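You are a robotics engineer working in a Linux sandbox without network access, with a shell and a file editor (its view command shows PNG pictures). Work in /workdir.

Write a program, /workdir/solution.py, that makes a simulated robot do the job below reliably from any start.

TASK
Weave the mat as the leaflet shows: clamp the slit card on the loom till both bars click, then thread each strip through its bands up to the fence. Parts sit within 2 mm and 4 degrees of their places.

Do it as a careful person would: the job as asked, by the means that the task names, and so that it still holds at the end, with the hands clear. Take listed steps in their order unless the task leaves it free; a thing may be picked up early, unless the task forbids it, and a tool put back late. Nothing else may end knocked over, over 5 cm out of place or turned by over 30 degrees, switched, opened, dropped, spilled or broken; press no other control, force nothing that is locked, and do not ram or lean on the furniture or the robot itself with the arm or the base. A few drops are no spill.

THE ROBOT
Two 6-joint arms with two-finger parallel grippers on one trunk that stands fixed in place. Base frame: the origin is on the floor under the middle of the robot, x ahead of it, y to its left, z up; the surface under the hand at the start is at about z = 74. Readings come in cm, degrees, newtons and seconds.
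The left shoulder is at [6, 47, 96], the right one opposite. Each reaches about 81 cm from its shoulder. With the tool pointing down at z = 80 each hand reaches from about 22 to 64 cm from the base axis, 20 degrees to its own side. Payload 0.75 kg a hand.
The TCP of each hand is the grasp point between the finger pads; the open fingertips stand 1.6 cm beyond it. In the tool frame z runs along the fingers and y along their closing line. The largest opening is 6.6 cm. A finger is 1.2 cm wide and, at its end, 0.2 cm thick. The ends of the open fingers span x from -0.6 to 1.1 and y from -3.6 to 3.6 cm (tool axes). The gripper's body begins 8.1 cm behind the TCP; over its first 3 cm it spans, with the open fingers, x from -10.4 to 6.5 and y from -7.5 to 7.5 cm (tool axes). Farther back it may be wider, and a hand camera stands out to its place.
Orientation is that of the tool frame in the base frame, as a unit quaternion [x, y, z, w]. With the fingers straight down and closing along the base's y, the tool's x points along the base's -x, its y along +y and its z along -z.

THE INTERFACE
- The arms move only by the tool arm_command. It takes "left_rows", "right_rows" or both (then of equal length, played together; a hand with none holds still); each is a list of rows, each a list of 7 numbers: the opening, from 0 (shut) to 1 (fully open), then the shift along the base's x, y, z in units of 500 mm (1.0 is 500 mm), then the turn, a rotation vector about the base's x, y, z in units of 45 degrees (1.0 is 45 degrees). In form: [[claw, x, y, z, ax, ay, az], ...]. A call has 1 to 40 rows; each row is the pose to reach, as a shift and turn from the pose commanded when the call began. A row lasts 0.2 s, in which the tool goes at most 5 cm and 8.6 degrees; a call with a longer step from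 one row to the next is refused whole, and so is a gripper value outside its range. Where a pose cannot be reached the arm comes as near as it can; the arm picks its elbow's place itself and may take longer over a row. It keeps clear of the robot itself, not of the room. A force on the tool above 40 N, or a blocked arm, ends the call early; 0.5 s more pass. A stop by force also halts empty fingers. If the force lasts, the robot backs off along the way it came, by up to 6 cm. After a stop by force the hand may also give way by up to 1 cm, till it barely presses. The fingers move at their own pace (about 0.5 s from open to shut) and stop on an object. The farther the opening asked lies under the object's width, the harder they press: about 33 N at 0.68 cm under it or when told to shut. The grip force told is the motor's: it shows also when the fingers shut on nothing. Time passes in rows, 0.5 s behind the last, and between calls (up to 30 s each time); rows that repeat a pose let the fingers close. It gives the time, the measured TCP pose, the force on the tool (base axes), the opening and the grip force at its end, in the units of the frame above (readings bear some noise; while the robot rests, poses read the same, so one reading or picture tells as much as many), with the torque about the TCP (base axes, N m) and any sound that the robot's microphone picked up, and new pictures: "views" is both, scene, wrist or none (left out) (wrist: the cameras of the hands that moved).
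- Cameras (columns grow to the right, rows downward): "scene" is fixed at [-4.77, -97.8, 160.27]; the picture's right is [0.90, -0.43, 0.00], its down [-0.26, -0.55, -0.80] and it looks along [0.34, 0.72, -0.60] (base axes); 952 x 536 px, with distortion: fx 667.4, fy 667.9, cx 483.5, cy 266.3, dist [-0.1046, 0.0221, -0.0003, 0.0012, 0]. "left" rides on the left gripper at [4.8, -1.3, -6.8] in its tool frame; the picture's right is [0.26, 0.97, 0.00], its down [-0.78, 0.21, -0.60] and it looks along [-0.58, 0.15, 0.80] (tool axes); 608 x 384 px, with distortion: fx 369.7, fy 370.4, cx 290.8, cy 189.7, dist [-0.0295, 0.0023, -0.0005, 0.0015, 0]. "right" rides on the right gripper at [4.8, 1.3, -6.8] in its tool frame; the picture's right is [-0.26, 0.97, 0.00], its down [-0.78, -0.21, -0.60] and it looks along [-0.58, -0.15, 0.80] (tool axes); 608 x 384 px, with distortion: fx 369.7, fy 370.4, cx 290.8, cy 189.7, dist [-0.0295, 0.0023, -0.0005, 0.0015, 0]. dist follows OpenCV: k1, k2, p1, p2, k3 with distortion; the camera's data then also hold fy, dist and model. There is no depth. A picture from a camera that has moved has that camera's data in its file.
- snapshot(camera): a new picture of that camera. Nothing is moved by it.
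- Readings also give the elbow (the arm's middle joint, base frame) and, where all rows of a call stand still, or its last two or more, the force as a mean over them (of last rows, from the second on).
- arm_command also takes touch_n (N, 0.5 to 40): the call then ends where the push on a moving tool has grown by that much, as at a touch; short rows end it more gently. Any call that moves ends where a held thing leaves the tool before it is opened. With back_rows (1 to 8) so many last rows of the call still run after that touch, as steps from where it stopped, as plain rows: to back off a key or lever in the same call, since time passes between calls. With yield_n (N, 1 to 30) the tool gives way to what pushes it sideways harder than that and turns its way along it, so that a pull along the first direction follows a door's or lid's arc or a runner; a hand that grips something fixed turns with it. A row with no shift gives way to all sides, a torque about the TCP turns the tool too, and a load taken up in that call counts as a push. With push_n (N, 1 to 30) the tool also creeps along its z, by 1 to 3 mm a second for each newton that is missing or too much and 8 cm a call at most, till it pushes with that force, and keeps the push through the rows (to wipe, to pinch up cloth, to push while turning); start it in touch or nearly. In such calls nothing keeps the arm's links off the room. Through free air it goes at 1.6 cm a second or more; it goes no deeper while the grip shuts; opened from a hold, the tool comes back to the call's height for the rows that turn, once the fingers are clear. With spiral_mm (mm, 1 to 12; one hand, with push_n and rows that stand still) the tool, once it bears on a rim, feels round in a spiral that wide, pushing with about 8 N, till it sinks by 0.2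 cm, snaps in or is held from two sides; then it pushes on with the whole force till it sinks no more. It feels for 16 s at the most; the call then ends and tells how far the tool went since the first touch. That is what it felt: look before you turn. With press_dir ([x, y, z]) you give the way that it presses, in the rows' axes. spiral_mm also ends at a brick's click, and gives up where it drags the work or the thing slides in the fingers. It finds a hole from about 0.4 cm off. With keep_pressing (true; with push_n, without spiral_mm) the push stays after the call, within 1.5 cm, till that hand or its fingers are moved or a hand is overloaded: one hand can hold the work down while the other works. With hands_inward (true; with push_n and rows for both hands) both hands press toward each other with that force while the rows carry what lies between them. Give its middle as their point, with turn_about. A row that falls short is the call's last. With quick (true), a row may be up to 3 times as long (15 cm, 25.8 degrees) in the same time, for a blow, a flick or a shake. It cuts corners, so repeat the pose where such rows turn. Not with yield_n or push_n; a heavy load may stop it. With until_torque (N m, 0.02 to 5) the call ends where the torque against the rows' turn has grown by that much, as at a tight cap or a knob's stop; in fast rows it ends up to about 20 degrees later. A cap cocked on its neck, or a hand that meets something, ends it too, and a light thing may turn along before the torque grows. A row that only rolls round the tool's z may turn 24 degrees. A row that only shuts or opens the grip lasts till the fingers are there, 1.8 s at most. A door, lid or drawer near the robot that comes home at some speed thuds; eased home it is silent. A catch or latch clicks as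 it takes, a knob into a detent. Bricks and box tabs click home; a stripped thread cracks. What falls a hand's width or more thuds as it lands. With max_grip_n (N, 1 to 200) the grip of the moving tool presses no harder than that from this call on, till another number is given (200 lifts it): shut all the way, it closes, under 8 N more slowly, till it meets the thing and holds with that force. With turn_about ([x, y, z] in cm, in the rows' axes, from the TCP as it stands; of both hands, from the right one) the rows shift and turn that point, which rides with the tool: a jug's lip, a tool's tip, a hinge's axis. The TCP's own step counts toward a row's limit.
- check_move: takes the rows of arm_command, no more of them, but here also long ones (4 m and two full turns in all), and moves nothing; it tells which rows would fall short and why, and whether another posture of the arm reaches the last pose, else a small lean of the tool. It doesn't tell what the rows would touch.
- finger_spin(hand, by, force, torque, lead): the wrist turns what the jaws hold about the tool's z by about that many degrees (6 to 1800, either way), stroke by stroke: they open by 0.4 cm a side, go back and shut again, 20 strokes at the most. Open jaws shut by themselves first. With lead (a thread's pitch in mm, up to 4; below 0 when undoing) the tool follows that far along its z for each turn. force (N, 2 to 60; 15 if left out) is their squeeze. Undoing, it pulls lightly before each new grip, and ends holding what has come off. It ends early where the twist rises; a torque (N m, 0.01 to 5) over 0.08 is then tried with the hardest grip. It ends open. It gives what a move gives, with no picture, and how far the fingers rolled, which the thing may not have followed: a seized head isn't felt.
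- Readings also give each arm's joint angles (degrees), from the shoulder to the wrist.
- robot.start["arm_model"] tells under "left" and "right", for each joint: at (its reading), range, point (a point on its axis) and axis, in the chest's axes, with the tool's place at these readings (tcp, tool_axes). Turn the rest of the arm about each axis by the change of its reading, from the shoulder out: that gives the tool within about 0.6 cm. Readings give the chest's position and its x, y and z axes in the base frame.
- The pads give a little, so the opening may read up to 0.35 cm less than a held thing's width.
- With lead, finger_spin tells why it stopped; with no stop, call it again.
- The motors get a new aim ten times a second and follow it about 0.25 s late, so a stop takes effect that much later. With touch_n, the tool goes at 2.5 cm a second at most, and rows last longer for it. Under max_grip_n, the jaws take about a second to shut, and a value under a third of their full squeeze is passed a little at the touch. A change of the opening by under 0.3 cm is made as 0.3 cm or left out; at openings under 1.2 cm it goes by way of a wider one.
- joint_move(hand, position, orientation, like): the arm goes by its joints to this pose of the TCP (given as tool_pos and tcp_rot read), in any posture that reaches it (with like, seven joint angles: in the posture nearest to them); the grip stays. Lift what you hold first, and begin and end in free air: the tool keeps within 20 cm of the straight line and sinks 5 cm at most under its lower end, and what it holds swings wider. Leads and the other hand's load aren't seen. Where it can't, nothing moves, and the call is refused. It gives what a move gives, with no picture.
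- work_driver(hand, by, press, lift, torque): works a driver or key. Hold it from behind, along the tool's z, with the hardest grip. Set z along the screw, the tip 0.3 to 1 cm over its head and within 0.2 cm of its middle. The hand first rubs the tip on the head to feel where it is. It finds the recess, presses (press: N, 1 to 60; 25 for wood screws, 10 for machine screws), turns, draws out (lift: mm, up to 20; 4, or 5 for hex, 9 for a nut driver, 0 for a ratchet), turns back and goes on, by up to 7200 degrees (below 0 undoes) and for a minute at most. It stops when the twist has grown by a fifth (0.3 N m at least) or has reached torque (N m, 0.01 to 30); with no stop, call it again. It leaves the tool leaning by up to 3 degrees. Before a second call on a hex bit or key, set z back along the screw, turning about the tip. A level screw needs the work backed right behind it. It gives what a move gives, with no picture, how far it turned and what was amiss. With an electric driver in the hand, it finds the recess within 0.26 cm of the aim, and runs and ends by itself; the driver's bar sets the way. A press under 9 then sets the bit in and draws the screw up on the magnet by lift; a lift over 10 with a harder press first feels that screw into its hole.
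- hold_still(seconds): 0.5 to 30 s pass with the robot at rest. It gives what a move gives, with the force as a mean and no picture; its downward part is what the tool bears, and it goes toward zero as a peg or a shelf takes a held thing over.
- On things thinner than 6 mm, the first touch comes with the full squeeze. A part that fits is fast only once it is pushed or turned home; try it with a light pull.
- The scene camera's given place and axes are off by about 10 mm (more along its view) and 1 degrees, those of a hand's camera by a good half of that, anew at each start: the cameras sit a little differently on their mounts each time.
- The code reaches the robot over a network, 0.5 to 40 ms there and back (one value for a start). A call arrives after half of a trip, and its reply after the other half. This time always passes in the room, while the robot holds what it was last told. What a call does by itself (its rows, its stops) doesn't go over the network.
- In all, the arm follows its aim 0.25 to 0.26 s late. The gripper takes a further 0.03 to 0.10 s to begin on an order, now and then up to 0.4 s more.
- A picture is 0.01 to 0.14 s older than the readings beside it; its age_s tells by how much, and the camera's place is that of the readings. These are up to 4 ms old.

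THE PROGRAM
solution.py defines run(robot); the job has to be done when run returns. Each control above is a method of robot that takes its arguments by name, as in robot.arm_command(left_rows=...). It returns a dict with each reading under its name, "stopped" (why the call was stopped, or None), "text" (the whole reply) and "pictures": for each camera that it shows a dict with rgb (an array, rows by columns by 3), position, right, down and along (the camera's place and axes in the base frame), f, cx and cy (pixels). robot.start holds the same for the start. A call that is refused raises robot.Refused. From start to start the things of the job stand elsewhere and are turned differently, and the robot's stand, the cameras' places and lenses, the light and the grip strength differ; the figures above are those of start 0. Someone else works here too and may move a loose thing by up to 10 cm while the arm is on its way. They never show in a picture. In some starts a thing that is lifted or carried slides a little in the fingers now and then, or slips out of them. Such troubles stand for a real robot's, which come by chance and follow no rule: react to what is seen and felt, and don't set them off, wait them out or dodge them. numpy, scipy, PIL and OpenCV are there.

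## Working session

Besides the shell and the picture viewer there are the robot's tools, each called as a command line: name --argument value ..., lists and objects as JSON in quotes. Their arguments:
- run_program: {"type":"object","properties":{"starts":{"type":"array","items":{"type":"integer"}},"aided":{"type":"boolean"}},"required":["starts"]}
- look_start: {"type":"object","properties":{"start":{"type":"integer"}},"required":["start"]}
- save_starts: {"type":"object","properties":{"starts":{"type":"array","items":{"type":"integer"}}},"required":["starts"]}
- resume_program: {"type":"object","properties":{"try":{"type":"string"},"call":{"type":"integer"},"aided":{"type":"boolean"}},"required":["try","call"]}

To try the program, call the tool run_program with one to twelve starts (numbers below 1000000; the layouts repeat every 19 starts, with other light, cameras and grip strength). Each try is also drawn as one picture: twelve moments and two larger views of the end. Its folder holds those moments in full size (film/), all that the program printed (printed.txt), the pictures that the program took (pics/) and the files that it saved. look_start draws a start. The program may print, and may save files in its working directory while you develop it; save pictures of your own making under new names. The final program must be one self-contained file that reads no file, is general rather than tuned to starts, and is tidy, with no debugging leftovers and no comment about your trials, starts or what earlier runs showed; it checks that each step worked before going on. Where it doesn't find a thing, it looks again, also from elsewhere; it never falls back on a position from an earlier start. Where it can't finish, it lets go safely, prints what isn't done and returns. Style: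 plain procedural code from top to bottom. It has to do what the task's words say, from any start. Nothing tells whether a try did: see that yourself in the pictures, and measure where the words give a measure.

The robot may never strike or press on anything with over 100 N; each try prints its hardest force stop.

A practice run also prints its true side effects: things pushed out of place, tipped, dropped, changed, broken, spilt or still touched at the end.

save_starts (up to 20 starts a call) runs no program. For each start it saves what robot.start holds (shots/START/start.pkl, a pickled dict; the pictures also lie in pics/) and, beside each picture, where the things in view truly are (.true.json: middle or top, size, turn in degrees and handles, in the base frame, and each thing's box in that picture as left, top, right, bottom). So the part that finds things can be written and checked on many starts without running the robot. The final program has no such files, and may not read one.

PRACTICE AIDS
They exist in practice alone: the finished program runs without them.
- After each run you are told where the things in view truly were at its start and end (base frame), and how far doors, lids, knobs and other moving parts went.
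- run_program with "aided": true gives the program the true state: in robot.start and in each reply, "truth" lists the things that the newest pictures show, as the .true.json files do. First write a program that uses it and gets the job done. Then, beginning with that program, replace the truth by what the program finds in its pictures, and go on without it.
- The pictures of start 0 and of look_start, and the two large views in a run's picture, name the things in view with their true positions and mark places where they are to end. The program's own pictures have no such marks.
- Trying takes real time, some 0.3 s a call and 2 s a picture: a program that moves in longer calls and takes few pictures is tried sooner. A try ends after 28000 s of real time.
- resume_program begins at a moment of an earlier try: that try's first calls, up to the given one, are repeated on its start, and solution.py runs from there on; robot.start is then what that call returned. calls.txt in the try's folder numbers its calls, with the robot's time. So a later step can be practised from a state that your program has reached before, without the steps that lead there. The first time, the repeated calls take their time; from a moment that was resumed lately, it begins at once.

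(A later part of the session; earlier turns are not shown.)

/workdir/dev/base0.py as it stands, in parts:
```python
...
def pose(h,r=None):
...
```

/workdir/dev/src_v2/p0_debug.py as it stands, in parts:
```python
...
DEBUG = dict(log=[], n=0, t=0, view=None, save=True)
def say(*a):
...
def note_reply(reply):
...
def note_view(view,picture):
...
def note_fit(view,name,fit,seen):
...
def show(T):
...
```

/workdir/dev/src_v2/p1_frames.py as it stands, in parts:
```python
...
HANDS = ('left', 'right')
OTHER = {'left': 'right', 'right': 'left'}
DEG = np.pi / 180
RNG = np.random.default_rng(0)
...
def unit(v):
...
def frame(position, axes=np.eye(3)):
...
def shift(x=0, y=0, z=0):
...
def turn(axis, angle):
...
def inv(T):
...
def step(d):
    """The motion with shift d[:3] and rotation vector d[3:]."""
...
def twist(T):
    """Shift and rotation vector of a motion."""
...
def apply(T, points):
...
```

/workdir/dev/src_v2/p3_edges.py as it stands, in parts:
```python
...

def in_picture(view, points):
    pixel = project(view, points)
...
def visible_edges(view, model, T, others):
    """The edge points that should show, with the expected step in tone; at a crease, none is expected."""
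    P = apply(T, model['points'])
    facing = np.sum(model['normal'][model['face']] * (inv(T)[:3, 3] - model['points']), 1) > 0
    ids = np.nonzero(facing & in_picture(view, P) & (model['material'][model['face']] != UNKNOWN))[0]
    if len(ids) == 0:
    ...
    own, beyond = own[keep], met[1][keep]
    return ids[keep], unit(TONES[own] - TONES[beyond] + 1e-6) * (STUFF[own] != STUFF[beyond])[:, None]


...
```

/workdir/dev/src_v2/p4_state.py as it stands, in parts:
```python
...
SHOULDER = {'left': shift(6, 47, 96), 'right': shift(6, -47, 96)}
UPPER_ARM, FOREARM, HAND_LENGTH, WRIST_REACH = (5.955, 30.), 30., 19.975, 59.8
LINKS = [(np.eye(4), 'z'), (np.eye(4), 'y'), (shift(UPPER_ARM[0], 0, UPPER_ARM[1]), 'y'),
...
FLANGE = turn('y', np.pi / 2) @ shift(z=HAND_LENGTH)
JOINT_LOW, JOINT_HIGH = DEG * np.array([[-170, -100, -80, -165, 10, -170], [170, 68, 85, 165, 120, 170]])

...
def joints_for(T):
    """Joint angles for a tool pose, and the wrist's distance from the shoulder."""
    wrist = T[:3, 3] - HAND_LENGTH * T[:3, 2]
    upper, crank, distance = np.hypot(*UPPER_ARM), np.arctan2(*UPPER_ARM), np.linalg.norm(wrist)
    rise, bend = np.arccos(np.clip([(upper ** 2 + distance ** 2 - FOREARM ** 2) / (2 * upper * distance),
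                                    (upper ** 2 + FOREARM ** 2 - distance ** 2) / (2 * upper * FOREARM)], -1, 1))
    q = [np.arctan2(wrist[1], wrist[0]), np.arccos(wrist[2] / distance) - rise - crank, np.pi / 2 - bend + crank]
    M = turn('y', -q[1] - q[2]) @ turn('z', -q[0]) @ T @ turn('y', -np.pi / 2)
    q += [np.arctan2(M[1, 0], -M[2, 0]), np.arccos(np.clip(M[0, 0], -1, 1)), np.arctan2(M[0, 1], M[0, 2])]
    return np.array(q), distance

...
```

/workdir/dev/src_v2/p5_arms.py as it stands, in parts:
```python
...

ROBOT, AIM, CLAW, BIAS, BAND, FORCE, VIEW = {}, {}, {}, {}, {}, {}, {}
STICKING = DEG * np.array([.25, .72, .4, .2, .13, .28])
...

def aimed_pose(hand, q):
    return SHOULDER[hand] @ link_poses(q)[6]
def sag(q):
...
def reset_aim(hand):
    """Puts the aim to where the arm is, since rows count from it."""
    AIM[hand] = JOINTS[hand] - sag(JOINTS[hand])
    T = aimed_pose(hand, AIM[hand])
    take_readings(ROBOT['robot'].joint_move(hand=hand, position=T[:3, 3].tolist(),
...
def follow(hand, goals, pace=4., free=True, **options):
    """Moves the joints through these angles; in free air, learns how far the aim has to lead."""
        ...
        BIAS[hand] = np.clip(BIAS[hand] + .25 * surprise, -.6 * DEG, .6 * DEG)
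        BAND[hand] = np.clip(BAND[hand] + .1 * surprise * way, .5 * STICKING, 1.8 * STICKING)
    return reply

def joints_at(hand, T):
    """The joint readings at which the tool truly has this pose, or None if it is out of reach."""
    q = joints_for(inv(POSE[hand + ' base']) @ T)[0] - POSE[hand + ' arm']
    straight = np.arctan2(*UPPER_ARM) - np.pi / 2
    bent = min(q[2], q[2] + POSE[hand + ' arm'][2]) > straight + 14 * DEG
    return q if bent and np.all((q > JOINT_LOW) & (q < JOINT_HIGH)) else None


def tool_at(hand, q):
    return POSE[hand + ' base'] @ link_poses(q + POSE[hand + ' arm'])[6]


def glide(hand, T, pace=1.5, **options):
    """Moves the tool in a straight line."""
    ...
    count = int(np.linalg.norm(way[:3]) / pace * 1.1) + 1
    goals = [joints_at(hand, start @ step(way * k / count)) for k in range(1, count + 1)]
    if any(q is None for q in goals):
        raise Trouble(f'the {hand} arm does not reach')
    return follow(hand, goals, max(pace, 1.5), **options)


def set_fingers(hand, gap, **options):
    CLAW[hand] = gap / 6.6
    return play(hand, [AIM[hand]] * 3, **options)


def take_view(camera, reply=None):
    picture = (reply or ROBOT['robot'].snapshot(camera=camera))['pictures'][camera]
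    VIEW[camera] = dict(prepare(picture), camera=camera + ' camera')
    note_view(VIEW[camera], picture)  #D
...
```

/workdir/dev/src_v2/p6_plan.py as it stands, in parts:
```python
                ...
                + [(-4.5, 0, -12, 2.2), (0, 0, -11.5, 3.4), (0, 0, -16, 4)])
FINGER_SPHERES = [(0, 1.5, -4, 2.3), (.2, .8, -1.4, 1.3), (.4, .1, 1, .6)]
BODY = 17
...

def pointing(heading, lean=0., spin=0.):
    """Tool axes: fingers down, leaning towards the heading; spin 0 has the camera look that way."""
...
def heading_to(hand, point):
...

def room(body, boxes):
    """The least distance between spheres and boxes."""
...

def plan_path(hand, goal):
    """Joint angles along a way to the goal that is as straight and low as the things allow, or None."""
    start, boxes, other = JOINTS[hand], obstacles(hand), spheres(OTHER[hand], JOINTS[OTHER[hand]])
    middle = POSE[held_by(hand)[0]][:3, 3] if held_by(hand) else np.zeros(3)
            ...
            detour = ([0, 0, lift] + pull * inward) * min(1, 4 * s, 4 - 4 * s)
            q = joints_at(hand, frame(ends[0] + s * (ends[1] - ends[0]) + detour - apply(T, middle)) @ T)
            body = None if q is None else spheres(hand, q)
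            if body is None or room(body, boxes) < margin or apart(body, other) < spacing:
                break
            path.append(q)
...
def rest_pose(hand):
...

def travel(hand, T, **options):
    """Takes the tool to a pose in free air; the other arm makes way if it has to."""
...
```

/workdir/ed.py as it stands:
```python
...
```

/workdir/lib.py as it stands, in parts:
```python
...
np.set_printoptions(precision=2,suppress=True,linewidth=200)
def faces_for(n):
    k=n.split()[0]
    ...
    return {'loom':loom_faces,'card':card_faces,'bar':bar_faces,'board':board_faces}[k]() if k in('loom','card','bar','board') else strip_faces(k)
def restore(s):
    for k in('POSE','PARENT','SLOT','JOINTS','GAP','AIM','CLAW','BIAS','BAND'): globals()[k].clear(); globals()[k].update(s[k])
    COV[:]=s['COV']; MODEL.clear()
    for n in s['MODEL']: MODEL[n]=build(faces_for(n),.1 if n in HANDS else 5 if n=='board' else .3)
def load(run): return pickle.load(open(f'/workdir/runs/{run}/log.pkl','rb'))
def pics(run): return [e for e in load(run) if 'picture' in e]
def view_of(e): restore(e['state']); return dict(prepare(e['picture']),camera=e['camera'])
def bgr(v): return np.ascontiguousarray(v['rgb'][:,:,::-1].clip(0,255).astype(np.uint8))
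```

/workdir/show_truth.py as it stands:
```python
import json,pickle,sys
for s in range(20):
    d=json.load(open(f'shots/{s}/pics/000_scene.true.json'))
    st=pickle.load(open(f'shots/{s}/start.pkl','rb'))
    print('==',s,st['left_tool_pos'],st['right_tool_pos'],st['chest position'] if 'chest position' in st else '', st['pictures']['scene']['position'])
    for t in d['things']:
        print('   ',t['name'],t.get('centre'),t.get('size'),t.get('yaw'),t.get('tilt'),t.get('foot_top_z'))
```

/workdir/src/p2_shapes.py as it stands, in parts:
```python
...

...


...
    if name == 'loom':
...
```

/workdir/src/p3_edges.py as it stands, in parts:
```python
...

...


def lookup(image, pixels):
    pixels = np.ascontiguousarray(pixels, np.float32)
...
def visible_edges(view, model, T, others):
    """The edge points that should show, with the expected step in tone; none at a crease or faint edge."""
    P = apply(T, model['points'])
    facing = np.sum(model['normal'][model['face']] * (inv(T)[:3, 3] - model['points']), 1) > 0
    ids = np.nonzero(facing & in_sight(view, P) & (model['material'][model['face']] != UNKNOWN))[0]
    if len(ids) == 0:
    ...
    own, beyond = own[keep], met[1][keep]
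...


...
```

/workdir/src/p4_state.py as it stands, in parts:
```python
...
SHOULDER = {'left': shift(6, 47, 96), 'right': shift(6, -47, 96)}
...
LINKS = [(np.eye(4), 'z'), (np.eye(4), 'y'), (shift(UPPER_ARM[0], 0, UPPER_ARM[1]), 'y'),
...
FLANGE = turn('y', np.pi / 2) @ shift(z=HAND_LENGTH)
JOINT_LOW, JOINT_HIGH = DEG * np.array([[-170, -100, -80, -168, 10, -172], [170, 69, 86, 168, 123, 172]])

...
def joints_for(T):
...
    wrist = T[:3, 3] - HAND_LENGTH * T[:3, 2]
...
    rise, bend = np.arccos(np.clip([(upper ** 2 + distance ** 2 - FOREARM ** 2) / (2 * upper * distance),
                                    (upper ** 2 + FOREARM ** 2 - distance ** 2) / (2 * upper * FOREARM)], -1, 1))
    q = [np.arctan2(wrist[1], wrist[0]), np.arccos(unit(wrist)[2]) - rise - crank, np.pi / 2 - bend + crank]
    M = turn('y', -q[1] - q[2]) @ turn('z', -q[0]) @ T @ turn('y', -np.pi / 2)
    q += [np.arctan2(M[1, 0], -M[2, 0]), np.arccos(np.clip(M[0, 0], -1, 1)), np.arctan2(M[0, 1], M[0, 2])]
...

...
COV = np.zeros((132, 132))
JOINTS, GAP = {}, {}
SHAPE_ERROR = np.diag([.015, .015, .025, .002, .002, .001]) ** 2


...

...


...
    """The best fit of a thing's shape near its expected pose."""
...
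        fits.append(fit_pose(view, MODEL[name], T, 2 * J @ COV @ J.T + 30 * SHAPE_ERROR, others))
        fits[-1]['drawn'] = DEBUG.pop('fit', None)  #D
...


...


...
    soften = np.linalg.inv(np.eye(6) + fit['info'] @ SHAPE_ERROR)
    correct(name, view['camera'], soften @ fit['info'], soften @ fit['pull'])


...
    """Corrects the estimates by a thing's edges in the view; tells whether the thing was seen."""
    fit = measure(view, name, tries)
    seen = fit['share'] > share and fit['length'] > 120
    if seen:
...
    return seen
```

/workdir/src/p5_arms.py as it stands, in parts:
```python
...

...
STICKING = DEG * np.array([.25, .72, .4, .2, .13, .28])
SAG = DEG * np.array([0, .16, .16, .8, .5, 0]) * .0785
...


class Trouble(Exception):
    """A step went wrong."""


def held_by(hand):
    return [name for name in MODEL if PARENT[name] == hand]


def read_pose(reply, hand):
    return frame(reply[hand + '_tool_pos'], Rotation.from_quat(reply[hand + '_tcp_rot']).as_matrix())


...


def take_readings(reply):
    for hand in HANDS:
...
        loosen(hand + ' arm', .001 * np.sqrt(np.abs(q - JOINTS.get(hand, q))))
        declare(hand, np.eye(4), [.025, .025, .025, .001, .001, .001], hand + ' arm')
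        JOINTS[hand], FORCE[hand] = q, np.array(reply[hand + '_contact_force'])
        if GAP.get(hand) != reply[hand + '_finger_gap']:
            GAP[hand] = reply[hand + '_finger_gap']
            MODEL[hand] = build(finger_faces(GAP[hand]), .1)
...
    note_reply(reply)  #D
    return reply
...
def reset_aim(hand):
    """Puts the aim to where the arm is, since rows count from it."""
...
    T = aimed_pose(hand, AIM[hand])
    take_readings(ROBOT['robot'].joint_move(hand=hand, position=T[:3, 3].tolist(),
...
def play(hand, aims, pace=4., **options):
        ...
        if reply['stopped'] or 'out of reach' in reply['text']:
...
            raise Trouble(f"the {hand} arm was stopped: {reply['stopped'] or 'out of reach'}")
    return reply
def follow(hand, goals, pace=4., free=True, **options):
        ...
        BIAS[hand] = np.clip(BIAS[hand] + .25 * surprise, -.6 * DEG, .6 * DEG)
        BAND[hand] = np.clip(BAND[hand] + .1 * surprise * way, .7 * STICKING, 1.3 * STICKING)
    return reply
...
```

```bash
cd /workdir && cp -r src dev/src_v2 && python3 - <<'E'
import re
def sub(f,a,b,n=1):
    s=open(f).read(); assert s.count(a)>=1,(f,a); open(f,'w').write(s.replace(a,b) if n==0 else s.replace(a,b,n))
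open('ed.py','w').write('''def sub(f,a,b,n=1):
    f='/workdir/src/'+[x for x in __import__('os').listdir('/workdir/src') if x.startswith(f)][0]
    s=open(f).read(); assert s.count(a)>=1,(f,a); assert n==0 or s.count(a)==1,('many',f,a); open(f,'w').write(s.replace(a,b))
def between(f,a,b,new):
    f='/workdir/src/'+[x for x in __import__('os').listdir('/workdir/src') if x.startswith(f)][0]
    s=open(f).read(); i=s.index(a); j=s.index(b,i+1) if b else len(s); open(f,'w').write(s[:i]+new+s[j:])
''')
from ed import *
# ---- shapes
s=open('src/p2_shapes.py').read().rstrip('\n')+'''


def kind(name):
    return name.split()[0]


def shape_of(name):
    """A thing's model, with the boxes (low and high corner) that the hands keep out of."""
    if name == 'loom':
        return dict(build(loom_faces()), boxes=[((-12, -10.6, -3), (12, 9.5, .2)), ((-9, -5.3, 0), (9, 9.4, PEG_HEIGHT))])
    if name == 'card':
        tabs = [((x, -1.6, 0), (x + STOCK, 1.6, TAB_HEIGHT)) for x in (-CARD_HALF, CARD_HALF - STOCK)]
        return dict(build(card_faces()), boxes=[((-CARD_HALF, BANDS_START, 0), (CARD_HALF, -BANDS_START, .5))] + tabs)
    if kind(name) == 'bar':
        return dict(build(bar_faces()), boxes=[((-.8, -6.6, 0), (.8, 6.6, BAR_HEIGHT))])
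    corner = (-.84, -STRIP_HALF, 0)
    return dict(build(strip_faces(kind(name))),
                boxes=[(corner, (.84, STRIP_HALF, STOCK)), (corner, (.84, STOCK - STRIP_HALF, TAB_HEIGHT))])


'''
open('src/p2_shapes.py','w').write(s)
# ---- edges
between('p3','def in_picture','def lookup','''def in_sight(view, points):
    """Which points, given in the camera's frame, are in the picture and not behind the other arm."""
    pixel, (centres, radii) = project(view, points), view['arm']
    square, along = np.sum(points * points, 1)[:, None], points @ centres.T
    nearest = np.clip(along / square, 0, 1)
    free = np.sum(centres * centres, 1) - 2 * nearest * along + nearest ** 2 * square > radii ** 2
    return (points[:, 2] > 1) & np.all((pixel > 4) & (pixel < view['size'] - 5), 1) & free.all(1)


''')
sub('p3','facing & in_picture(view, P)','facing & in_sight(view, P)')
sub('p3','''    return ids[keep], unit(TONES[own] - TONES[beyond] + 1e-6) * (STUFF[own] != STUFF[beyond])[:, None]
''','''    steps = TONES[own] - TONES[beyond] + 1e-6
    return ids[keep], unit(steps) * ((STUFF[own] != STUFF[beyond]) & (np.linalg.norm(steps, axis=1) > .25))[:, None]
''')
sub('p3','at a crease, none is expected','none at a crease or faint edge')
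# ---- state
sub('p4','''UPPER_ARM, FOREARM, HAND_LENGTH, WRIST_REACH = (5.955, 30.), 30., 19.975, 59.8''','''UPPER_ARM, FOREARM, HAND_LENGTH, WRIST_REACH = (5.955, 30.), 30., 19.975, 60.2''')
sub('p4','[[-170, -100, -80, -165, 10, -170], [170, 68, 85, 165, 120, 170]]','[[-170, -100, -80, -168, 10, -172], [170, 69, 86, 168, 123, 172]]')
sub('p4','''    """Joint angles for a tool pose, and the wrist's distance from the shoulder."""
    wrist = T[:3, 3] - HAND_LENGTH * T[:3, 2]
    upper, crank, distance = np.hypot(*UPPER_ARM), np.arctan2(*UPPER_ARM), np.linalg.norm(wrist)
''','''    """Joint angles for a tool pose, and how much farther the arm would reach."""
    wrist = T[:3, 3] - HAND_LENGTH * T[:3, 2]
    upper, crank, distance = np.hypot(*UPPER_ARM), np.arctan2(*UPPER_ARM), min(np.linalg.norm(wrist), WRIST_REACH)
''')
sub('p4','np.arccos(wrist[2] / distance)','np.arccos(unit(wrist)[2])')
sub('p4','return np.array(q), distance','return np.array(q), WRIST_REACH - np.linalg.norm(wrist)')
between('p4','def measure',None,'''def scene_in(view, without):
    return [(MODEL[name], where(name, view['camera'])) for name in MODEL if name != without]


def measure(view, name, tries):
    """The best fit of a thing's shape near its expected pose."""
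    (T, J), others, fits = relate(name, view['camera']), scene_in(view, name), []
    while len(fits) < tries and not any(fit['share'] > .9 or fit['due'] == 0 for fit in fits):
        fits.append(fit_pose(view, MODEL[name], T, 2 * J @ COV @ J.T + 30 * SHAPE_ERROR, others))
        fits[-1]['drawn'] = DEBUG.pop('fit', None)  #D
    return max(fits, key=merit)


def merit(fit):
    return fit['share'] ** 3 * fit['length']


def accept(view, name, fit):
    """Takes in a fit. If it is far from what was expected, the thing has moved, not the camera."""
    J = relate(name, view['camera'])[1]
    surprise = fit['d'] @ np.linalg.solve(J @ COV @ J.T + 4 * SHAPE_ERROR, fit['d'])
    note_fit(view, name, dict(fit, surprise=surprise), True)  #D
    if surprise > 40:
        say('surprise', name, surprise, fit['d'][:3], fit['d'][3:] / DEG, fit['share'])  #D
        loosen(name, fit['d'])
    soften = np.linalg.inv(np.eye(6) + fit['info'] @ SHAPE_ERROR)
    correct(name, view['camera'], soften @ fit['info'], soften @ fit['pull'])


def track(view, name, tries=2, share=.55):
    """Corrects the estimates by a thing's edges in the view; tells whether the thing was seen."""
    fit = measure(view, name, tries)
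    seen = fit['share'] > share and fit['length'] > 120
    if seen:
        accept(view, name, fit)
    else: note_fit(view, name, fit, seen)  #D
    return seen


''')
sub('p4','JOINTS, GAP = {}, {}\n','JOINTS, GAP = {}, {}\nSHAPE_ERROR = np.diag([.015, .015, .025, .002, .002, .001]) ** 2\n')
# ---- arms
between('p5','ROBOT, AIM','def aimed_pose','''ROBOT, AIM, CLAW, BIAS, BAND, FORCE, VIEW, SOUNDS = {}, {}, {}, {}, {}, {}, {}, []
JOINT_SIGNS = {'left': [-1, 1, 1, -1, 1, -1], 'right': [1] * 6}
STICKING = DEG * np.array([.25, .72, .4, .2, .13, .28])
SAG = DEG * np.array([0, .16, .16, .8, .5, 0]) * .0785
GIVE = DEG * np.array([.3, .16, .16, .8, .8, .8]) / 100


class Trouble(Exception):
    """A step went wrong."""


def held_by(hand):
    return [name for name in MODEL if PARENT[name] == hand]


def read_pose(reply, hand):
    return frame(reply[hand + '_tool_pos'], Rotation.from_quat(reply[hand + '_tcp_rot']).as_matrix())


def read_joints(reply, hand):
    """The joint angles that agree best with their own rounded readings and with those of the tool."""
    q = DEG * (np.delete(reply[hand + '_joint angles'], 2) * JOINT_SIGNS[hand] - [0, 0, 90, 0, 0, 0])
    poses, weight = link_poses(q), np.repeat([.06, .9], 3)
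    J = joint_motions(poses) * weight[:, None]
    miss = twist(inv(SHOULDER[hand] @ poses[6]) @ read_pose(reply, hand)) * weight
    return q + np.linalg.solve(J.T @ J + np.eye(6), J.T @ miss)


def take_readings(reply):
    for hand in HANDS:
        q = read_joints(reply, hand)
        loosen(hand + ' arm', .001 * np.sqrt(np.abs(q - JOINTS.get(hand, q))))
        declare(hand, np.eye(4), [.025, .025, .025, .001, .001, .001], hand + ' arm')
        JOINTS[hand], FORCE[hand] = q, np.array(reply[hand + '_contact_force'])
        if GAP.get(hand) != reply[hand + '_finger_gap']:
            GAP[hand] = reply[hand + '_finger_gap']
            MODEL[hand] = build(finger_faces(GAP[hand]), .1)
    if reply.get('heard'):
        SOUNDS.append(reply['heard'])
    note_reply(reply)  #D
    return reply


''')
sub('p5','''    AIM[hand] = JOINTS[hand] - sag(JOINTS[hand])
    T = aimed''','''    AIM[hand], BIAS[hand], BAND[hand] = JOINTS[hand] - sag(JOINTS[hand]), np.zeros(6), STICKING
    T = aimed''')
sub('p5','''            AIM[hand] = JOINTS[hand]
            raise''','''            AIM.update({arm: JOINTS[arm] - sag(JOINTS[arm]) for arm in HANDS})
            raise''')
sub('p5','.5 * STICKING, 1.8 * STICKING','.7 * STICKING, 1.3 * STICKING')
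between('p5','def joints_at','def tool_at','''def joints_at(hand, T):
    """The joint readings at which the tool truly has this pose, or comes nearest to it."""
    return np.clip(joints_for(inv(POSE[hand + ' base']) @ T)[0] - POSE[hand + ' arm'], JOINT_LOW, JOINT_HIGH)


def slack(hand, T):
    """About how far inside the arm's reach a tool pose lies."""
    q, spare = joints_for(inv(POSE[hand + ' base']) @ T)
    q = q - POSE[hand + ' arm']
    return min(spare, 25 * np.min(np.minimum(q - JOINT_LOW, JOINT_HIGH - q)))


''')
between('p5','    goals = [joints_at(hand, start','def set_fingers','''    goals = [joints_at(hand, start @ step(way * k / count)) for k in range(1, count + 1)]
    return follow(hand, goals, max(pace, 1.5), **options)


def settle(hand, T, points=((0, 0, 1),), within=.06, tries=6):
    """Moves on until these points of the tool's frame are where the pose has them."""
    for i in range(tries):
        glide(hand, T)
        if np.abs(apply(where(hand), points) - apply(T, points)).max() < within:
            break
    say('settle', hand, i + 1, (apply(where(hand), points) - apply(T, points)).ravel())  #D


''')
s=open('src/p5_arms.py').read(); i=s.index('def take_view'); open('src/p5_arms.py','w').write(s[:i])
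E
grep -h -i -E "left the tool|stopped|TEXT" runs/00[89]*/said.txt runs/010*/said.txt runs/00[89]*/printed.txt | cut -c1-260 | sed 's/^ *[0-9.]* #[0-9]* //' | sort | uniq -c | sort -rn | head -20
```

```text
    305 TEXT stops so far: 1, the hardest at 40 N
     16 TEXT heard: snap
      2 TROUBLE the left arm was stopped: stopped in row 6 (left hand): the held thing left the tool; the commanded pose is now the measured one
      2 TROUBLE the left arm was stopped: stopped in row 2 (left hand): the force on the tool passed its limit at 40 N (the readings are from after the stop); the commanded pose is now the measured one
      2 TEXT stopped in row 6 (left hand): the held thing left the tool; the commanded pose is now the measured one
      2 TEXT stopped in row 2 (left hand): the force on the tool passed its limit at 40 N (the readings are from after the stop); the commanded pose is now the measured one
      1 TROUBLE the left arm was stopped: stopped in row 2 (left hand): the held thing left the tool; the commanded pose is now the measured one
      1 TEXT stopped in row 2 (left hand): the held thing left the tool; the commanded pose is now the measured one
```

```bash
cd /workdir && python3 - <<'E'
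from ed import *
between('p6','FINGER_SPHERES =','def pointing','''FINGER_SPHERES = np.linspace([(x, y, 1.6, .1) for x in (.84, -.15) for y in (0, .18)],
                             [(x, y, -4.4, .7) for x in (2, -2.3) for y in (.6, 2.8)], 11).reshape(-1, 4)
BODY, ARM_MARGIN = 17, 3.


''')
between('p6','def held_by','def room','''def some_points(name, T):
    points = MODEL[name]['points']
    return apply(T, points[::len(points) // 50])


def spheres(hand, q, gap=None):
    """Spheres round forearm and hand (the first BODY ones) and fingers: at that gap, or as they are with their load."""
    poses = [POSE[hand + ' base'] @ T for T in link_poses(q + POSE[hand + ' arm'])]
    finger = FINGER_SPHERES + [0, (GAP[hand] if gap is None else gap) / 2, 0, 0]
    load = [np.insert(some_points(name, POSE[name]), 3, .1, 1) for name in held_by(hand) if gap is None]
    own = np.vstack([HAND_SPHERES, [*apply(POSE[hand + ' camera'], [0, 0, -.9]), 1.7], finger, finger * [1, -1, 1, 1], *load])
    centres = np.vstack([apply(poses[3], [(-x, 0, 0) for x in range(0, 31, 6)]), apply(poses[6], own[:, :3])])
    return centres, np.r_[[4] * 6, own[:, 3]]


def obstacles(*without):
    """Boxes round table, leaflet, the clutter beside it and the things, as their inverse poses and half sizes."""
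    board = where('board')
    boxes = [(shift(z=TABLE_Z), (0, -90, -30), (130, 90, 0)), (board, (-18, -30, -9), (40, 30, 0)),
             (board @ shift(19.5) @ turn('y', 36 * DEG), (0, -21.5, 0), (12, 21.5, 33.5)),
             (board, (2, -54, 0), (27, -31.5, 6.5))]
    boxes += [(where(name), *box) for name in MODEL if name not in without for box in MODEL[name].get('boxes', [])]
    return (np.array([inv(T @ frame(np.add(low, high) / 2)) for T, low, high in boxes]),
            np.array([np.subtract(high, low) / 2 for _, low, high in boxes]))


''')
sub('p6','def plan_path','''def possible(hand, T, gap, boxes, spare=.8):
    """Whether the hand can work at this pose."""
    return slack(hand, T) > spare and room(spheres(hand, joints_at(hand, T), gap), boxes) > 0


def plan_path''')
sub('p6','start, boxes, other = JOINTS[hand], obstacles(hand), spheres','start, boxes, other = JOINTS[hand], obstacles(*held_by(hand)), spheres')
sub('p6','''            q = joints_at(hand, frame(ends[0] + s * (ends[1] - ends[0]) + detour - apply(T, middle)) @ T)
            body = None if q is None else spheres(hand, q)
            if body is None or room(body, boxes) < margin or apart(body, other) < spacing:
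''','''            q = joints_at(hand, frame(ends[0] + s * (ends[1] - ends[0]) + detour - apply(T, middle)) @ T)
            body, jump = spheres(hand, q), np.abs(q - ([start] + path)[-1]).max()
            if room(body, boxes) < margin or apart(body, other) < spacing or jump > 25 * DEG:
''')
between('p6','def travel',None,'''def travel(hand, T):
    """Takes the tool to a pose in free air; the other arm makes way if it has to."""
    for mover in (OTHER[hand], hand, None):
        path = plan_path(hand, joints_at(hand, T))
        if path:
            return follow(hand, path)
        aside = mover and not held_by(mover) and plan_path(mover, joints_at(mover, rest_pose(mover)))
        if aside:
            say('make way', mover)  #D
            follow(mover, aside)
    raise Trouble(f'no free way for the {hand} arm')


def share_in_sight(hand, T, points, blockers):
    """The share of the points that the hand's camera would show from this tool pose."""
    mount = POSE[hand + ' camera']
    back = inv(T @ mount)
    view, seen = dict(VIEW[hand], arm=(apply(back, blockers[0]), blockers[1])), apply(back, points)
    return np.mean(in_sight(view, seen) & (cast([(MODEL[hand], inv(mount))], seen)[0] > 1))


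def aim_camera(hand, points, distance, facing=None, work=()):
    """Moves the hand to where its camera shows the points, clear of the other tool at its work poses.

    Unless it is told which way to face, the camera changes sides, so that two views in a row give depth.
    """
    other, mount = OTHER[hand], POSE[hand + ' camera']
    work = list(work) + [where(other)] * len(held_by(other)) or [rest_pose(other)]
    bodies = [spheres(other, joints_at(other, T)) for T in work]
    blockers = spheres(other, joints_at(other, work[0]), GAP[other])
    facing = unit([*-.7 * unit(where(hand + ' camera')[:2, 2]), -1] if facing is None else facing)
    target, boxes, best, choices = np.mean(points, 0), obstacles(), -np.inf, []
    for _ in range(1500):
        side, lean, spin = DEG * RNG.uniform([-80, -10, -150], [80, 60, 150])
        T = pointing(heading_to(hand, target) + side, lean, spin)
        reach, sight = RNG.uniform(1, 1.6), (T @ mount)[:3, :3] @ unit([0, RNG.uniform(-.3, 0), 1])
        T = frame(target - apply(T, mount[:3, 3]) - reach * distance * sight) @ T
        score = sight @ facing - .5 * reach
        if sight[2] < -.45 and score + 1.5 > best and slack(hand, T) > .5:
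            q = joints_at(hand, T)
            body = spheres(hand, q)
            if room(body, boxes) > 2.5 and all(apart(body, worker) > ARM_MARGIN + 1.5 for worker in bodies):
                score += 1.5 * share_in_sight(hand, T, points, blockers) - .05 * np.abs(q - JOINTS[hand]).max()
                best = max(best, score)
                choices.append((score, T))
    for _, T in sorted(choices, key=lambda choice: -choice[0])[:8]:
        if not held_by(other) or plan_path(hand, joints_at(hand, T)):
            return travel(hand, T)
    raise Trouble(f'no viewpoint for the {hand} hand')


''')
E
cat > src/p7_find.py <<'E'
# ---------------------------------------------------------------- looking and finding

CELL, HALF_MAP, TURNS = .35, 90, 72
BOARD_Z = TABLE_Z + BOARD_THICKNESS
PLACED = {}


def take_view(hand, reply=None):
    picture = (reply or ROBOT['robot'].snapshot(camera=hand))['pictures'][hand]
    centres, radii = spheres(OTHER[hand], JOINTS[OTHER[hand]])
    arm = apply(inv(where(hand + ' camera')), centres[:BODY]), radii[:BODY]
    VIEW[hand] = dict(prepare(picture), camera=hand + ' camera', arm=arm)
    note_view(VIEW[hand], picture)  #D
    return VIEW[hand]


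def top_view(view, name, height):
    """A map of a level plane: its points, the slopes of their tones, and where the thing could show."""
    camera, ticks = where(view['camera']), CELL * np.arange(-HALF_MAP, HALF_MAP)
    middle = camera[:3, 3] + camera[:3, 2] * (height - camera[2, 3]) / camera[2, 2]
    ground = middle + np.stack(np.meshgrid(ticks, ticks, 0, indexing='ij'), -1)[:, :, 0]
    seen = apply(inv(camera), ground)
    tones = cv2.GaussianBlur(tone(lookup(view['rgb'], project(view, seen))), (0, 0), .8)
    free = in_sight(view, seen.reshape(-1, 3)).reshape(seen.shape[:2])
    depth, met = cast(scene_in(view, name), seen[free])
    free[free] = (depth > .95) & (STUFF[met] != STUFF[MODEL[name]['material'][0]])
    return ground, np.gradient(2.5 * tones, axis=(0, 1)), cv2.erode(free.astype(np.float32), np.ones((5, 5)))


def proposals(view, name, height, backgrounds):
    """Likely poses of a thing that lies at about that height, from matching its outline all over the map."""
    model = MODEL[name]
    rim = np.nonzero(model['face'] == 0)[0]
    rim = rim[::len(rim) // 55]
    points, along = model['points'][rim], model['along'][rim]
    outward = np.round(np.arctan2(-along[:, 0], along[:, 1]) * TURNS / (2 * np.pi)).astype(int)
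    ground, (slope_x, slope_y), free = top_view(view, name, height + points[0, 2])
    steps = unit(TONES[model['material'][0]] - tone([COLOURS[colour] for colour in backgrounds])).astype(np.float32)
    angles, maps, size = np.arange(TURNS, dtype=np.float32) * 2 * np.pi / TURNS, [], len(free)
    for angle in angles:
        found = -np.cos(angle) * slope_x - np.sin(angle) * slope_y
        fits = np.maximum((found @ steps.T).max(2), 0) / (np.linalg.norm(found, axis=2) + .08)
        maps.append(np.pad(free * (fits ** 2 - .2), HALF_MAP))
    scores = np.zeros((TURNS // 2, size, size), np.float32)
    for k, score in enumerate(scores):
        cells = np.round(apply(turn('z', angles[k]), points) / CELL).astype(int) + HALF_MAP
        for (i, j, _), way in zip(cells, outward):
            score += maps[(k + way) % TURNS][i:i + size, j:j + size] / len(rim)
    best, poses = scores.max(0), []
    while len(poses) < 4 and best.max() > .03:
        i, j = np.unravel_index(best.argmax(), best.shape)
        DEBUG.setdefault('scores', []).append(best.max())  #D
        poses.append(frame([*ground[i, j, :2], height]) @ turn('z', float(angles[scores[:, i, j].argmax()])))
        best[np.all(np.abs(apply(inv(poses[-1]), ground)) < [1.5, 5, 5], 2)] = 0
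    return poses


def suppose(view, name, T, sigma):
    declare(name, inv(where(view['camera'])) @ T, sigma, view['camera'])
    attach(name, None)


def lay_level(name, height):
    """Takes in that the thing lies level at that height."""
    T, info = where(name), np.diag([0, 0, 1 / .04, 1 / .003, 1 / .003, 0]) ** 2
    level = frame([*T[:2, 3], height]) @ turn('z', np.arctan2(T[1, 0], T[0, 0]))
    correct(name, None, info, info @ twist(inv(T) @ level))


def search(view, name):
    """Looks for a thing all over the view. Its estimate begins anew where it is found; otherwise it counts as lost."""
    guesses = [where(name)] if name in POSE else []
    MODEL[name] = shape_of(name)
    if name == 'loom':
        guesses += proposals(view, name, BOARD_Z + LOOM_HEIGHT, ['board', 'wood side'])
    else:
        guesses += proposals(view, name, BOARD_Z, ['board', 'table'])
        guesses += [T for T in proposals(view, name, BOARD_Z + LOOM_HEIGHT + .5, ['wood', 'card', 'board'])
                    if np.abs((inv(where('loom')) @ T)[:2, 3]).max() < 13]
    best = None
    for T in [guess @ turn('z', angle) for guess in guesses for angle in (0, np.pi)]:
        for sigma in ([.5, .7, .1, .01, .01, .04], [.6, .7, .5, .06, .08, .04]):
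            suppose(view, name, T, sigma)
            fit = measure(view, name, 1)
            if fit['share'] > .65 and fit['length'] > 200 and (best is None or merit(fit) > merit(best[0])):
                best = fit, T, sigma
    if best is None:
        suppose(view, name, guesses[0] if guesses else where('loom'), np.ones(6))
        del MODEL[name]
        return False
    suppose(view, name, *best[1:])
    accept(view, name, best[0])
    if name == 'loom':
        lay_level(name, BOARD_Z + LOOM_HEIGHT)
    say('found', name, show(where(name)), best[0]['share'], best[0]['length'])  #D
    return True


def begin(robot):
    """Starts all estimates, and finds each hand camera's place from the fingers in its picture."""
    ROBOT['robot'] = robot
    for hand in HANDS:
        picture = robot.start['pictures'][hand]
        axes = Rotation.from_matrix(np.transpose([picture['right'], picture['down'], picture['along']])).as_matrix()
        mount = inv(read_pose(robot.start, hand)) @ frame(picture['position'], axes)
        declare(hand + ' base', SHOULDER[hand], [.6, .6, .3, .007, .007, 0])
        declare(hand + ' arm', np.zeros(6), DEG * np.array([.9, .5, .5, 2.5, 2.5, 2.3]), hand + ' base')
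        declare(hand + ' camera', mount, [.45, .45, .6, .008, .008, .008], hand)
        CLAW[hand] = 1.
    take_readings(robot.start)
    for hand in HANDS:
        track(take_view(hand, robot.start), hand, tries=10)
        reset_aim(hand)
    declare('loom', shift(48, 0, BOARD_Z + LOOM_HEIGHT), np.ones(6))
    declare('board', shift(z=-LOOM_HEIGHT), np.zeros(6), 'loom')
    MODEL['board'] = build(board_faces(), 5)


E
python3 - <<'E'
s=open('/workdir/lib.py').read()
i=s.index('def faces_for'); j=s.index('def restore')
s=s[:i]+s[j:]
s=s.replace("MODEL[n]=build(faces_for(n),.1 if n in HANDS else 5 if n=='board' else .3)","MODEL[n]=build(finger_faces(GAP[n]),.1) if n in HANDS else build(board_faces(),5) if n=='board' else shape_of(n)")
s=s.replace("return dict(prepare(e['picture']),camera=e['camera'])","h=e['camera'].split()[0]; DEBUG['reply']={}; DEBUG['log'].clear(); return take_view(h,dict(pictures={h:e['picture']}))")
s+='''
import json
class Stub:
    def __init__(s,n): s.start=pickle.load(open(f'/workdir/shots/{n}/start.pkl','rb')); s.truth=json.load(open(f'/workdir/shots/{n}/pics/000_scene.true.json'))['things']
    def joint_move(s,**k): return s.start
def fresh(n):
    for d in(POSE,PARENT,SLOT,MODEL,JOINTS,GAP,PLACED): d.clear()
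    COV[:]=0; DEBUG['log'].clear(); r=Stub(n); begin(r); return r
'''
open('/workdir/lib.py','w').write(s)
E
cat > t5.py <<'E'
from lib import *
say=lambda *a:0
for n in range(20):
    r=fresh(n); K=[t for t in r.truth if t['name']=='weaving loom'][0]['centre']
    ff=[round(f['share'],2) for e in DEBUG['log'] for f in e.get('fits',[])]
    DEBUG['scores']=[]; t=time.time(); ok=search(VIEW['left'],'loom'); f=[f for e in DEBUG['log'] for f in e.get('fits',[]) if f['name']=='loom']
    print(n,*ff,ok,show(where('loom'))-[K[0],K[1]+.5,77.7,0,0,0],np.array([f[0]['share'],f[0]['length']]) if ok else '',np.array(DEBUG['scores']),'%.1fs'%(time.time()-t))
E
export OPENBLAS_NUM_THREADS=1; python3 t5.py
```

```text
   0.0 #2 found loom [48.03, 3.76, 77.58, 0.01, 0.03, -1.44] 0.93 1185.27
0 0.69 0.99 True [ 2.53  0.16 -0.12  0.01  0.03 -1.44] [   0.93 1185.27] [0.17 0.12 0.12 0.09] 2.6s
   0.0 #4 found loom [45.29, -1.36, 77.53, -0.01, 0.03, -2.06] 0.97 1170.94
1 1.0 0.99 True [-0.21  0.04 -0.17 -0.01  0.03 -2.06] [   0.97 1170.94] [0.16 0.09 0.09 0.08] 2.8s
   0.0 #6 found loom [54.79, -1.98, 77.62, -0.01, -0.0, -1.94] 0.9 699.35
2 0.99 0.99 True [-0.71 -0.58 -0.08 -0.01 -0.   -1.94] [  0.9  699.35] [0.18 0.12 0.11 0.09] 2.8s
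   0.0 #8 found loom [39.96, 8.39, 77.68, -0.0, -0.01, -0.71] 0.98 1100.68
3 1.0 0.99 True [-0.54 -0.21 -0.02 -0.   -0.01 -0.71] [   0.98 1100.68] [0.2  0.16 0.09 0.09] 2.7s
   0.0 #10 found loom [49.66, -7.06, 77.64, 0.0, -0.01, -0.6] 0.77 711.11
4 1.0 0.99 True [-0.84 -0.66 -0.06  0.   -0.01 -0.6 ] [  0.77 711.11] [0.14 0.14 0.12 0.11] 2.7s
   0.0 #12 surprise loom 123.76 [1.45, 7.57, -0.39] [-2.29, 1.56, 0.75] 0.86
   0.0 #12 found loom [50.69, 9.51, 77.64, -0.01, 0.0, 1.24] 0.86 993.97
5 1.0 0.99 True [ 0.19  0.91 -0.06 -0.01  0.    1.24] [  0.86 993.97] [0.19 0.1  0.1  0.1 ] 3.2s
   0.0 #14 surprise loom 40.4 [0.83, 0.05, -0.59] [0.32, 1.94, -0.56] 0.92
   0.0 #14 found loom [46.27, -5.98, 77.67, 0.0, 0.01, -0.17] 0.92 892.18
6 1.0 0.99 True [ 0.77  0.42 -0.03  0.    0.01 -0.17] [  0.92 892.18] [0.22 0.13 0.09 0.09] 2.8s
   0.0 #16 found loom [45.69, 3.97, 77.66, -0.0, 0.01, -0.01] 0.82 948.35
7 1.0 0.99 True [ 0.19  0.37 -0.04 -0.    0.01 -0.01] [  0.82 948.35] [0.16 0.11 0.09 0.08] 2.6s
   0.0 #18 found loom [49.61, 2.95, 77.64, -0.01, -0.01, -1.66] 0.97 912.72
8 0.98 0.99 True [-0.89 -0.65 -0.06 -0.01 -0.01 -1.66] [  0.97 912.72] [0.15 0.1  0.1  0.09] 2.7s
   0.0 #20 found loom [50.81, 4.42, 77.54, -0.02, -0.03, 2.94] 0.79 849.86
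9 0.97 1.0 True [ 0.31  0.82 -0.16 -0.02 -0.03  2.94] [  0.79 849.86] [0.15 0.15 0.11 0.11] 3.4s
   0.0 #22 found loom [46.1, -5.22, 77.69, 0.0, 0.01, 2.84] 0.95 899.26
10 1.0 1.0 True [ 0.6   1.18 -0.01  0.    0.01  2.84] [  0.95 899.26] [0.23 0.11 0.09 0.08] 2.9s
   0.0 #24 found loom [51.04, 3.35, 77.67, -0.0, 0.01, -2.18] 0.94 1117.0
11 0.99 0.99 True [ 0.54 -0.25 -0.03 -0.    0.01 -2.18] [   0.94 1117.  ] [0.16 0.11 0.08 0.08] 2.9s
   0.0 #26 found loom [46.87, -0.89, 77.51, 0.02, 0.04, -3.25] 0.99 1019.72
12 0.98 1.0 True [ 1.37  0.51 -0.19  0.02  0.04 -3.25] [   0.99 1019.72] [0.16 0.13 0.08 0.08] 2.5s
   0.0 #28 found loom [49.39, 2.75, 77.34, -0.01, -0.03, -0.7] 0.87 946.57
13 1.0 0.97 True [-1.11 -0.85 -0.36 -0.01 -0.03 -0.7 ] [  0.87 946.57] [0.16 0.14 0.12 0.11] 3.1s
   0.0 #30 found loom [48.14, 0.74, 77.64, 0.0, 0.02, 3.34] 0.81 1025.39
14 0.97 0.99 True [ 2.64  2.14 -0.06  0.    0.02  3.34] [   0.81 1025.39] [0.15 0.1  0.09 0.08] 3.2s
   0.0 #32 found loom [54.37, -2.8, 77.19, 0.04, -0.02, 4.07] 0.82 770.27
15 0.99 1.0 True [ 3.87  3.6  -0.51  0.04 -0.02  4.07] [  0.82 770.27] [0.21 0.17 0.14 0.12] 3.1s
   0.0 #34 found loom [50.56, 3.71, 77.69, -0.0, -0.0, 0.7] 0.84 1098.38
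16 0.98 0.99 True [ 0.06  0.11 -0.01 -0.   -0.    0.7 ] [   0.84 1098.38] [0.21 0.13 0.11 0.11] 2.9s
   0.0 #36 found loom [41.47, -5.69, 77.6, 0.0, 0.02, 2.07] 0.75 702.04
17 0.99 1.0 True [ 0.97  0.71 -0.1   0.    0.02  2.07] [  0.75 702.04] [0.1  0.09 0.09 0.08] 2.4s
   0.0 #38 found loom [40.19, -6.97, 77.7, -0.0, -0.0, -2.42] 0.97 1197.03
18 0.98 0.99 True [-0.31 -0.57 -0.   -0.   -0.   -2.42] [   0.97 1197.03] [0.13 0.12 0.12 0.1 ] 3.0s
   0.0 #40 found loom [48.25, 3.9, 77.51, 0.02, 0.03, -0.84] 0.87 1306.12
19 0.98 0.99 True [ 2.75  0.3  -0.19  0.02  0.03 -0.84] [   0.87 1306.12] [0.17 0.1  0.1  0.1 ] 2.8s
```

```bash
cd /workdir && cat > t6.py <<'E'
import lib
from lib import *
lib.say=lambda *a:0
rng=np.random.default_rng(int(sys.argv[1])); out=[]; t0=time.time()
runs=[('009_start8',170),('009_start4',154),('010_start17',170),('010_start7',170),('009_start2',155),('008_start1',100),('009_start5',70),('010_start12',60)]
for run,last in runs[int(sys.argv[1])::2]:
    for e in pics(run)[7:]:
        if e['n']>last or not e['fits'] or e['camera'].startswith('scene'): continue
        v=view_of(e); h=e['camera'].split()[0]
        if where(h+' camera')[2,3]<89 or held_by('left') or held_by('right'): continue
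        names=[n for n in MODEL if n not in HANDS+('board','loom')]
        for n in [x for x in names if x=='card' or x.endswith('1')]:
            v=view_of(e); same=[m for m in names if kind(m)==kind(n)]; true={m:where(m) for m in same}
            vis={m:share_in_sight(h,where(h),some_points(m,where(m)),spheres(OTHER[h],JOINTS[OTHER[h]])) for m in same}
            for m in same: del MODEL[m]; POSE[m]=shift(0,0,0); PARENT[m]=None
            DEBUG['scores']=[]; t=time.time(); ok=search(v,n); t=time.time()-t
            f=[f for x in DEBUG['log'] for f in x.get('fits',[])]
            err=None
            if ok:
                c=[show(inv(T@turn('z',a))@where(n)) for T in true.values() for a in((0,np.pi) if kind(n)=='bar' else (0,))]; err=min(c,key=lambda d:np.linalg.norm(d[:3])+abs(d[5])/50)
            good=ok and np.linalg.norm(err[:3])<1 and abs(err[5])<5
            out.append((run,e['n'],n,max(vis.values()),ok,good,t,err,f[0]['share'] if ok else 0,f[0]['length'] if ok else 0,DEBUG['scores'][:]))
            if (ok and not good) or (not ok and max(vis.values())>.6): print(run,e['n'],n,'vis %.2f'%max(vis.values()),err,np.round(out[-1][8:10],2),np.array(DEBUG['scores']),flush=True)
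pickle.dump(out,open('dev/t6_%s.pkl'%sys.argv[1],'wb'))
print(len(out),sum(o[5] for o in out),np.mean([o[6] for o in out]),time.time()-t0)
E
export OPENBLAS_NUM_THREADS=1; (python3 t6.py 0 > /tmp/a0 2>&1 & python3 t6.py 1 > /tmp/a1 2>&1; wait); cat /tmp/a0 /tmp/a1
```

```text
Still running in the background as job /tmp/bash_jobs.1000/8c0b4f09e272 (pid 4224).
```

```bash
cd /workdir && sleep 120; cat /tmp/a0 /tmp/a1
```

```text
<string>:42: RuntimeWarning: invalid value encountered in divide
009_start8 10 bar 1 vis 0.62 None [0 0] [0.15 0.13 0.12 0.11 0.32 0.3  0.29 0.29]
009_start8 43 card vis 1.00 None [0 0] [0.1  0.1  0.09 0.07]
009_start8 47 blue 1 vis 0.29 [ -0.    -2.72  -0.03  -0.     0.05 179.29] [  1.   306.48] [0.14 0.14 0.11 0.1  0.16 0.13 0.12 0.12]
009_start8 77 card vis 0.62 None [0 0] [0.21 0.2  0.2  0.19]
009_start8 77 red 1 vis 0.71 None [0 0] [0.26 0.24 0.22 0.19 0.25 0.22 0.14 0.14]
009_start8 77 blue 1 vis 1.00 None [0 0] [0.45 0.38 0.31 0.28 0.38 0.37 0.24 0.2 ]
009_start8 77 yellow 1 vis 0.81 None [0 0] [0.12 0.11 0.09 0.09 0.21 0.15 0.12 0.11]
009_start8 77 bar 1 vis 1.00 None [0 0] [0.27 0.22 0.21 0.21 0.23 0.2  0.18 0.17]
009_start8 149 card vis 0.00 [ -7.03 -22.94  -3.04   5.86   5.83   1.63] [  0.66 374.07] [0.11 0.1  0.1  0.08]
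009_start8 149 blue 1 vis 0.88 [  0.12  -3.73   0.88   0.02  -0.   179.37] [  0.9  383.31] [0.31 0.22 0.21 0.16 0.18 0.12 0.12 0.08]
009_start8 149 yellow 1 vis 1.00 None [0 0] [0.15 0.13 0.07 0.06 0.3  0.28 0.21 0.19]
009_start8 153 yellow 1 vis 0.77 None [0 0] [0.3  0.26 0.15 0.13 0.27 0.24 0.14 0.13]
010_start17 48 card vis 0.94 None [0 0] [0.11 0.11 0.1  0.1 ]
010_start17 52 bar 1 vis 1.00 None [0 0] [0.38 0.38 0.31 0.31 0.34 0.26 0.25 0.24]
010_start17 101 bar 1 vis 1.00 None [0 0] [0.25 0.22 0.22 0.22 0.42 0.39 0.39 0.35]
010_start17 107 bar 1 vis 0.70 None [0 0] [0.25 0.13 0.09 0.08 0.19 0.17 0.14 0.14]
010_start17 135 card vis 0.74 None [0 0] [0.13 0.13 0.13 0.12]
010_start17 135 yellow 1 vis 0.46 [   0.19    0.02   -0.04   -6.62    1.62 -178.4 ] [  0.82 238.25] [0.22 0.22 0.12 0.11 0.19 0.18 0.16 0.13]
010_start17 149 card vis 0.90 None [0 0] [0.08 0.07 0.07 0.07]
009_start2 9 bar 1 vis 1.00 None [0 0] [0.23 0.13 0.11 0.1  0.36 0.21 0.21 0.15]
009_start2 48 card vis 1.00 None [0 0] [0.09 0.09 0.09 0.08]
009_start2 48 bar 1 vis 1.00 None [0 0] [0.34 0.18 0.17 0.16 0.41 0.21 0.19 0.18]
009_start2 52 bar 1 vis 1.00 None [0 0] [0.32 0.22 0.2  0.19 0.38 0.36 0.29 0.28]
009_start2 59 yellow 1 vis 0.54 [ 1.09  0.53  0.45  2.28 -0.66  0.77] [  0.69 532.03] [0.45 0.31 0.28 0.19 0.39 0.32 0.22 0.2 ]
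009_start2 59 bar 1 vis 1.00 None [0 0] [0.43 0.29 0.27 0.27 0.41 0.38 0.37 0.36]
009_start2 65 yellow 1 vis 0.38 [ -0.11   2.07  -0.34   6.06   3.06 178.6 ] [  1.   227.13] [0.18 0.17 0.16 0.16 0.25 0.2  0.2  0.18]
009_start2 111 card vis 0.84 None [0 0] [0.08 0.07 0.07 0.06]
009_start2 111 yellow 1 vis 0.00 [-12.12 -13.15   3.34   5.18   0.39  -9.69] [  0.66 229.43] [0.23 0.17 0.14 0.07]
009_start2 128 bar 1 vis 1.00 [ 0.99  0.37  0.56  2.16  0.24 -3.78] [  0.72 223.67] [0.35 0.34 0.21 0.21 0.48 0.47 0.38 0.37]
009_start5 43 card vis 1.00 None [0 0] [0.09 0.09 0.08 0.08]
230 59 2.504248633592025 585.9668028354645
<string>:42: RuntimeWarning: invalid value encountered in divide
009_start4 9 bar 1 vis 0.90 None [0 0] [0.21 0.12 0.08 0.06 0.28 0.22 0.16 0.13]
009_start4 42 card vis 1.00 None [0 0] [0.12 0.11 0.09 0.09]
009_start4 46 red 1 vis 0.00 [ 19.15  -1.25  -0.    -0.01  -0.01 176.12] [  0.69 383.84] [0.06 0.06 0.06 0.06 0.25 0.18 0.12 0.08]
009_start4 46 blue 1 vis 0.35 [-0.1   3.65 -0.05  0.09 -0.07 -0.04] [  1.   468.14] [0.21 0.18 0.17 0.15 0.16 0.14 0.14 0.13]
009_start4 71 blue 1 vis 0.77 None [0 0] [0.35 0.28 0.21 0.2  0.29 0.21 0.14 0.14]
009_start4 87 bar 1 vis 0.94 None [0 0] [0.23 0.22 0.19 0.19 0.36 0.31 0.28 0.28]
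009_start4 118 card vis 0.66 None [0 0] [0.05 0.05 0.04 0.04]
009_start4 133 red 1 vis 1.00 [-0.07  0.06  1.18  3.73  4.14 -0.55] [  0.95 448.9 ] [0.56 0.36 0.35 0.35 0.43 0.33 0.28 0.25]
009_start4 138 blue 1 vis 0.83 None [0 0] [0.33 0.25 0.13 0.13 0.22 0.2  0.16 0.16]
010_start7 41 card vis 0.94 None [0 0] [0.11 0.1  0.09 0.08]
010_start7 41 red 1 vis 0.00 [ -0.41  29.92   3.62 -15.1  -10.23 -87.13] [  0.91 259.56] [0.08 0.04 0.2  0.14 0.11 0.1 ]
010_start7 80 red 1 vis 1.00 None [0 0] [0.5  0.39 0.36 0.31 0.52 0.31 0.31 0.27]
010_start7 80 yellow 1 vis 1.00 None [0 0] [0.33 0.27 0.25 0.22 0.38 0.32 0.27 0.26]
010_start7 96 bar 1 vis 1.00 None [0 0] [0.37 0.37 0.25 0.23 0.44 0.4  0.39 0.36]
010_start7 133 bar 1 vis 1.00 None [0 0] [0.24 0.21 0.19 0.18 0.41 0.36 0.35 0.34]
010_start7 150 yellow 1 vis 0.94 None [0 0] [0.17 0.14 0.13 0.12 0.26 0.23 0.16 0.15]
008_start1 10 bar 1 vis 0.62 None [0 0] [0.15 0.14 0.13 0.12 0.35 0.26 0.26 0.26]
008_start1 16 card vis 0.44 [ 0.03 -4.04 -0.01  0.1  -0.38  0.09] [   0.65 1228.27] [0.12 0.1  0.09 0.07]
008_start1 42 card vis 0.96 None [0 0] [0.09 0.09 0.08 0.08]
008_start1 42 blue 1 vis 0.67 [-4.64  1.25  3.29  0.19 -0.21  0.49] [  0.95 261.55] [0.13 0.12 0.07 0.07 0.2  0.2  0.12 0.09]
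008_start1 79 card vis 0.92 None [0 0] [0.13 0.13 0.13 0.12]
008_start1 79 yellow 1 vis 0.63 None [0 0] [0.25 0.22 0.18 0.16 0.16 0.15 0.14 0.13]
008_start1 98 card vis 0.84 None [0 0] [0.11 0.1  0.1  0.1 ]
010_start12 47 card vis 0.88 None [0 0] [0.11 0.1  0.1  0.09]
010_start12 51 yellow 1 vis 0.52 [-0.11 -1.28 -0.01 -0.02 -0.02  0.03] [  0.91 526.08] [0.23 0.21 0.15 0.13 0.2  0.19 0.18 0.17]
190 45 2.4778253643136274 479.5843050479889
```

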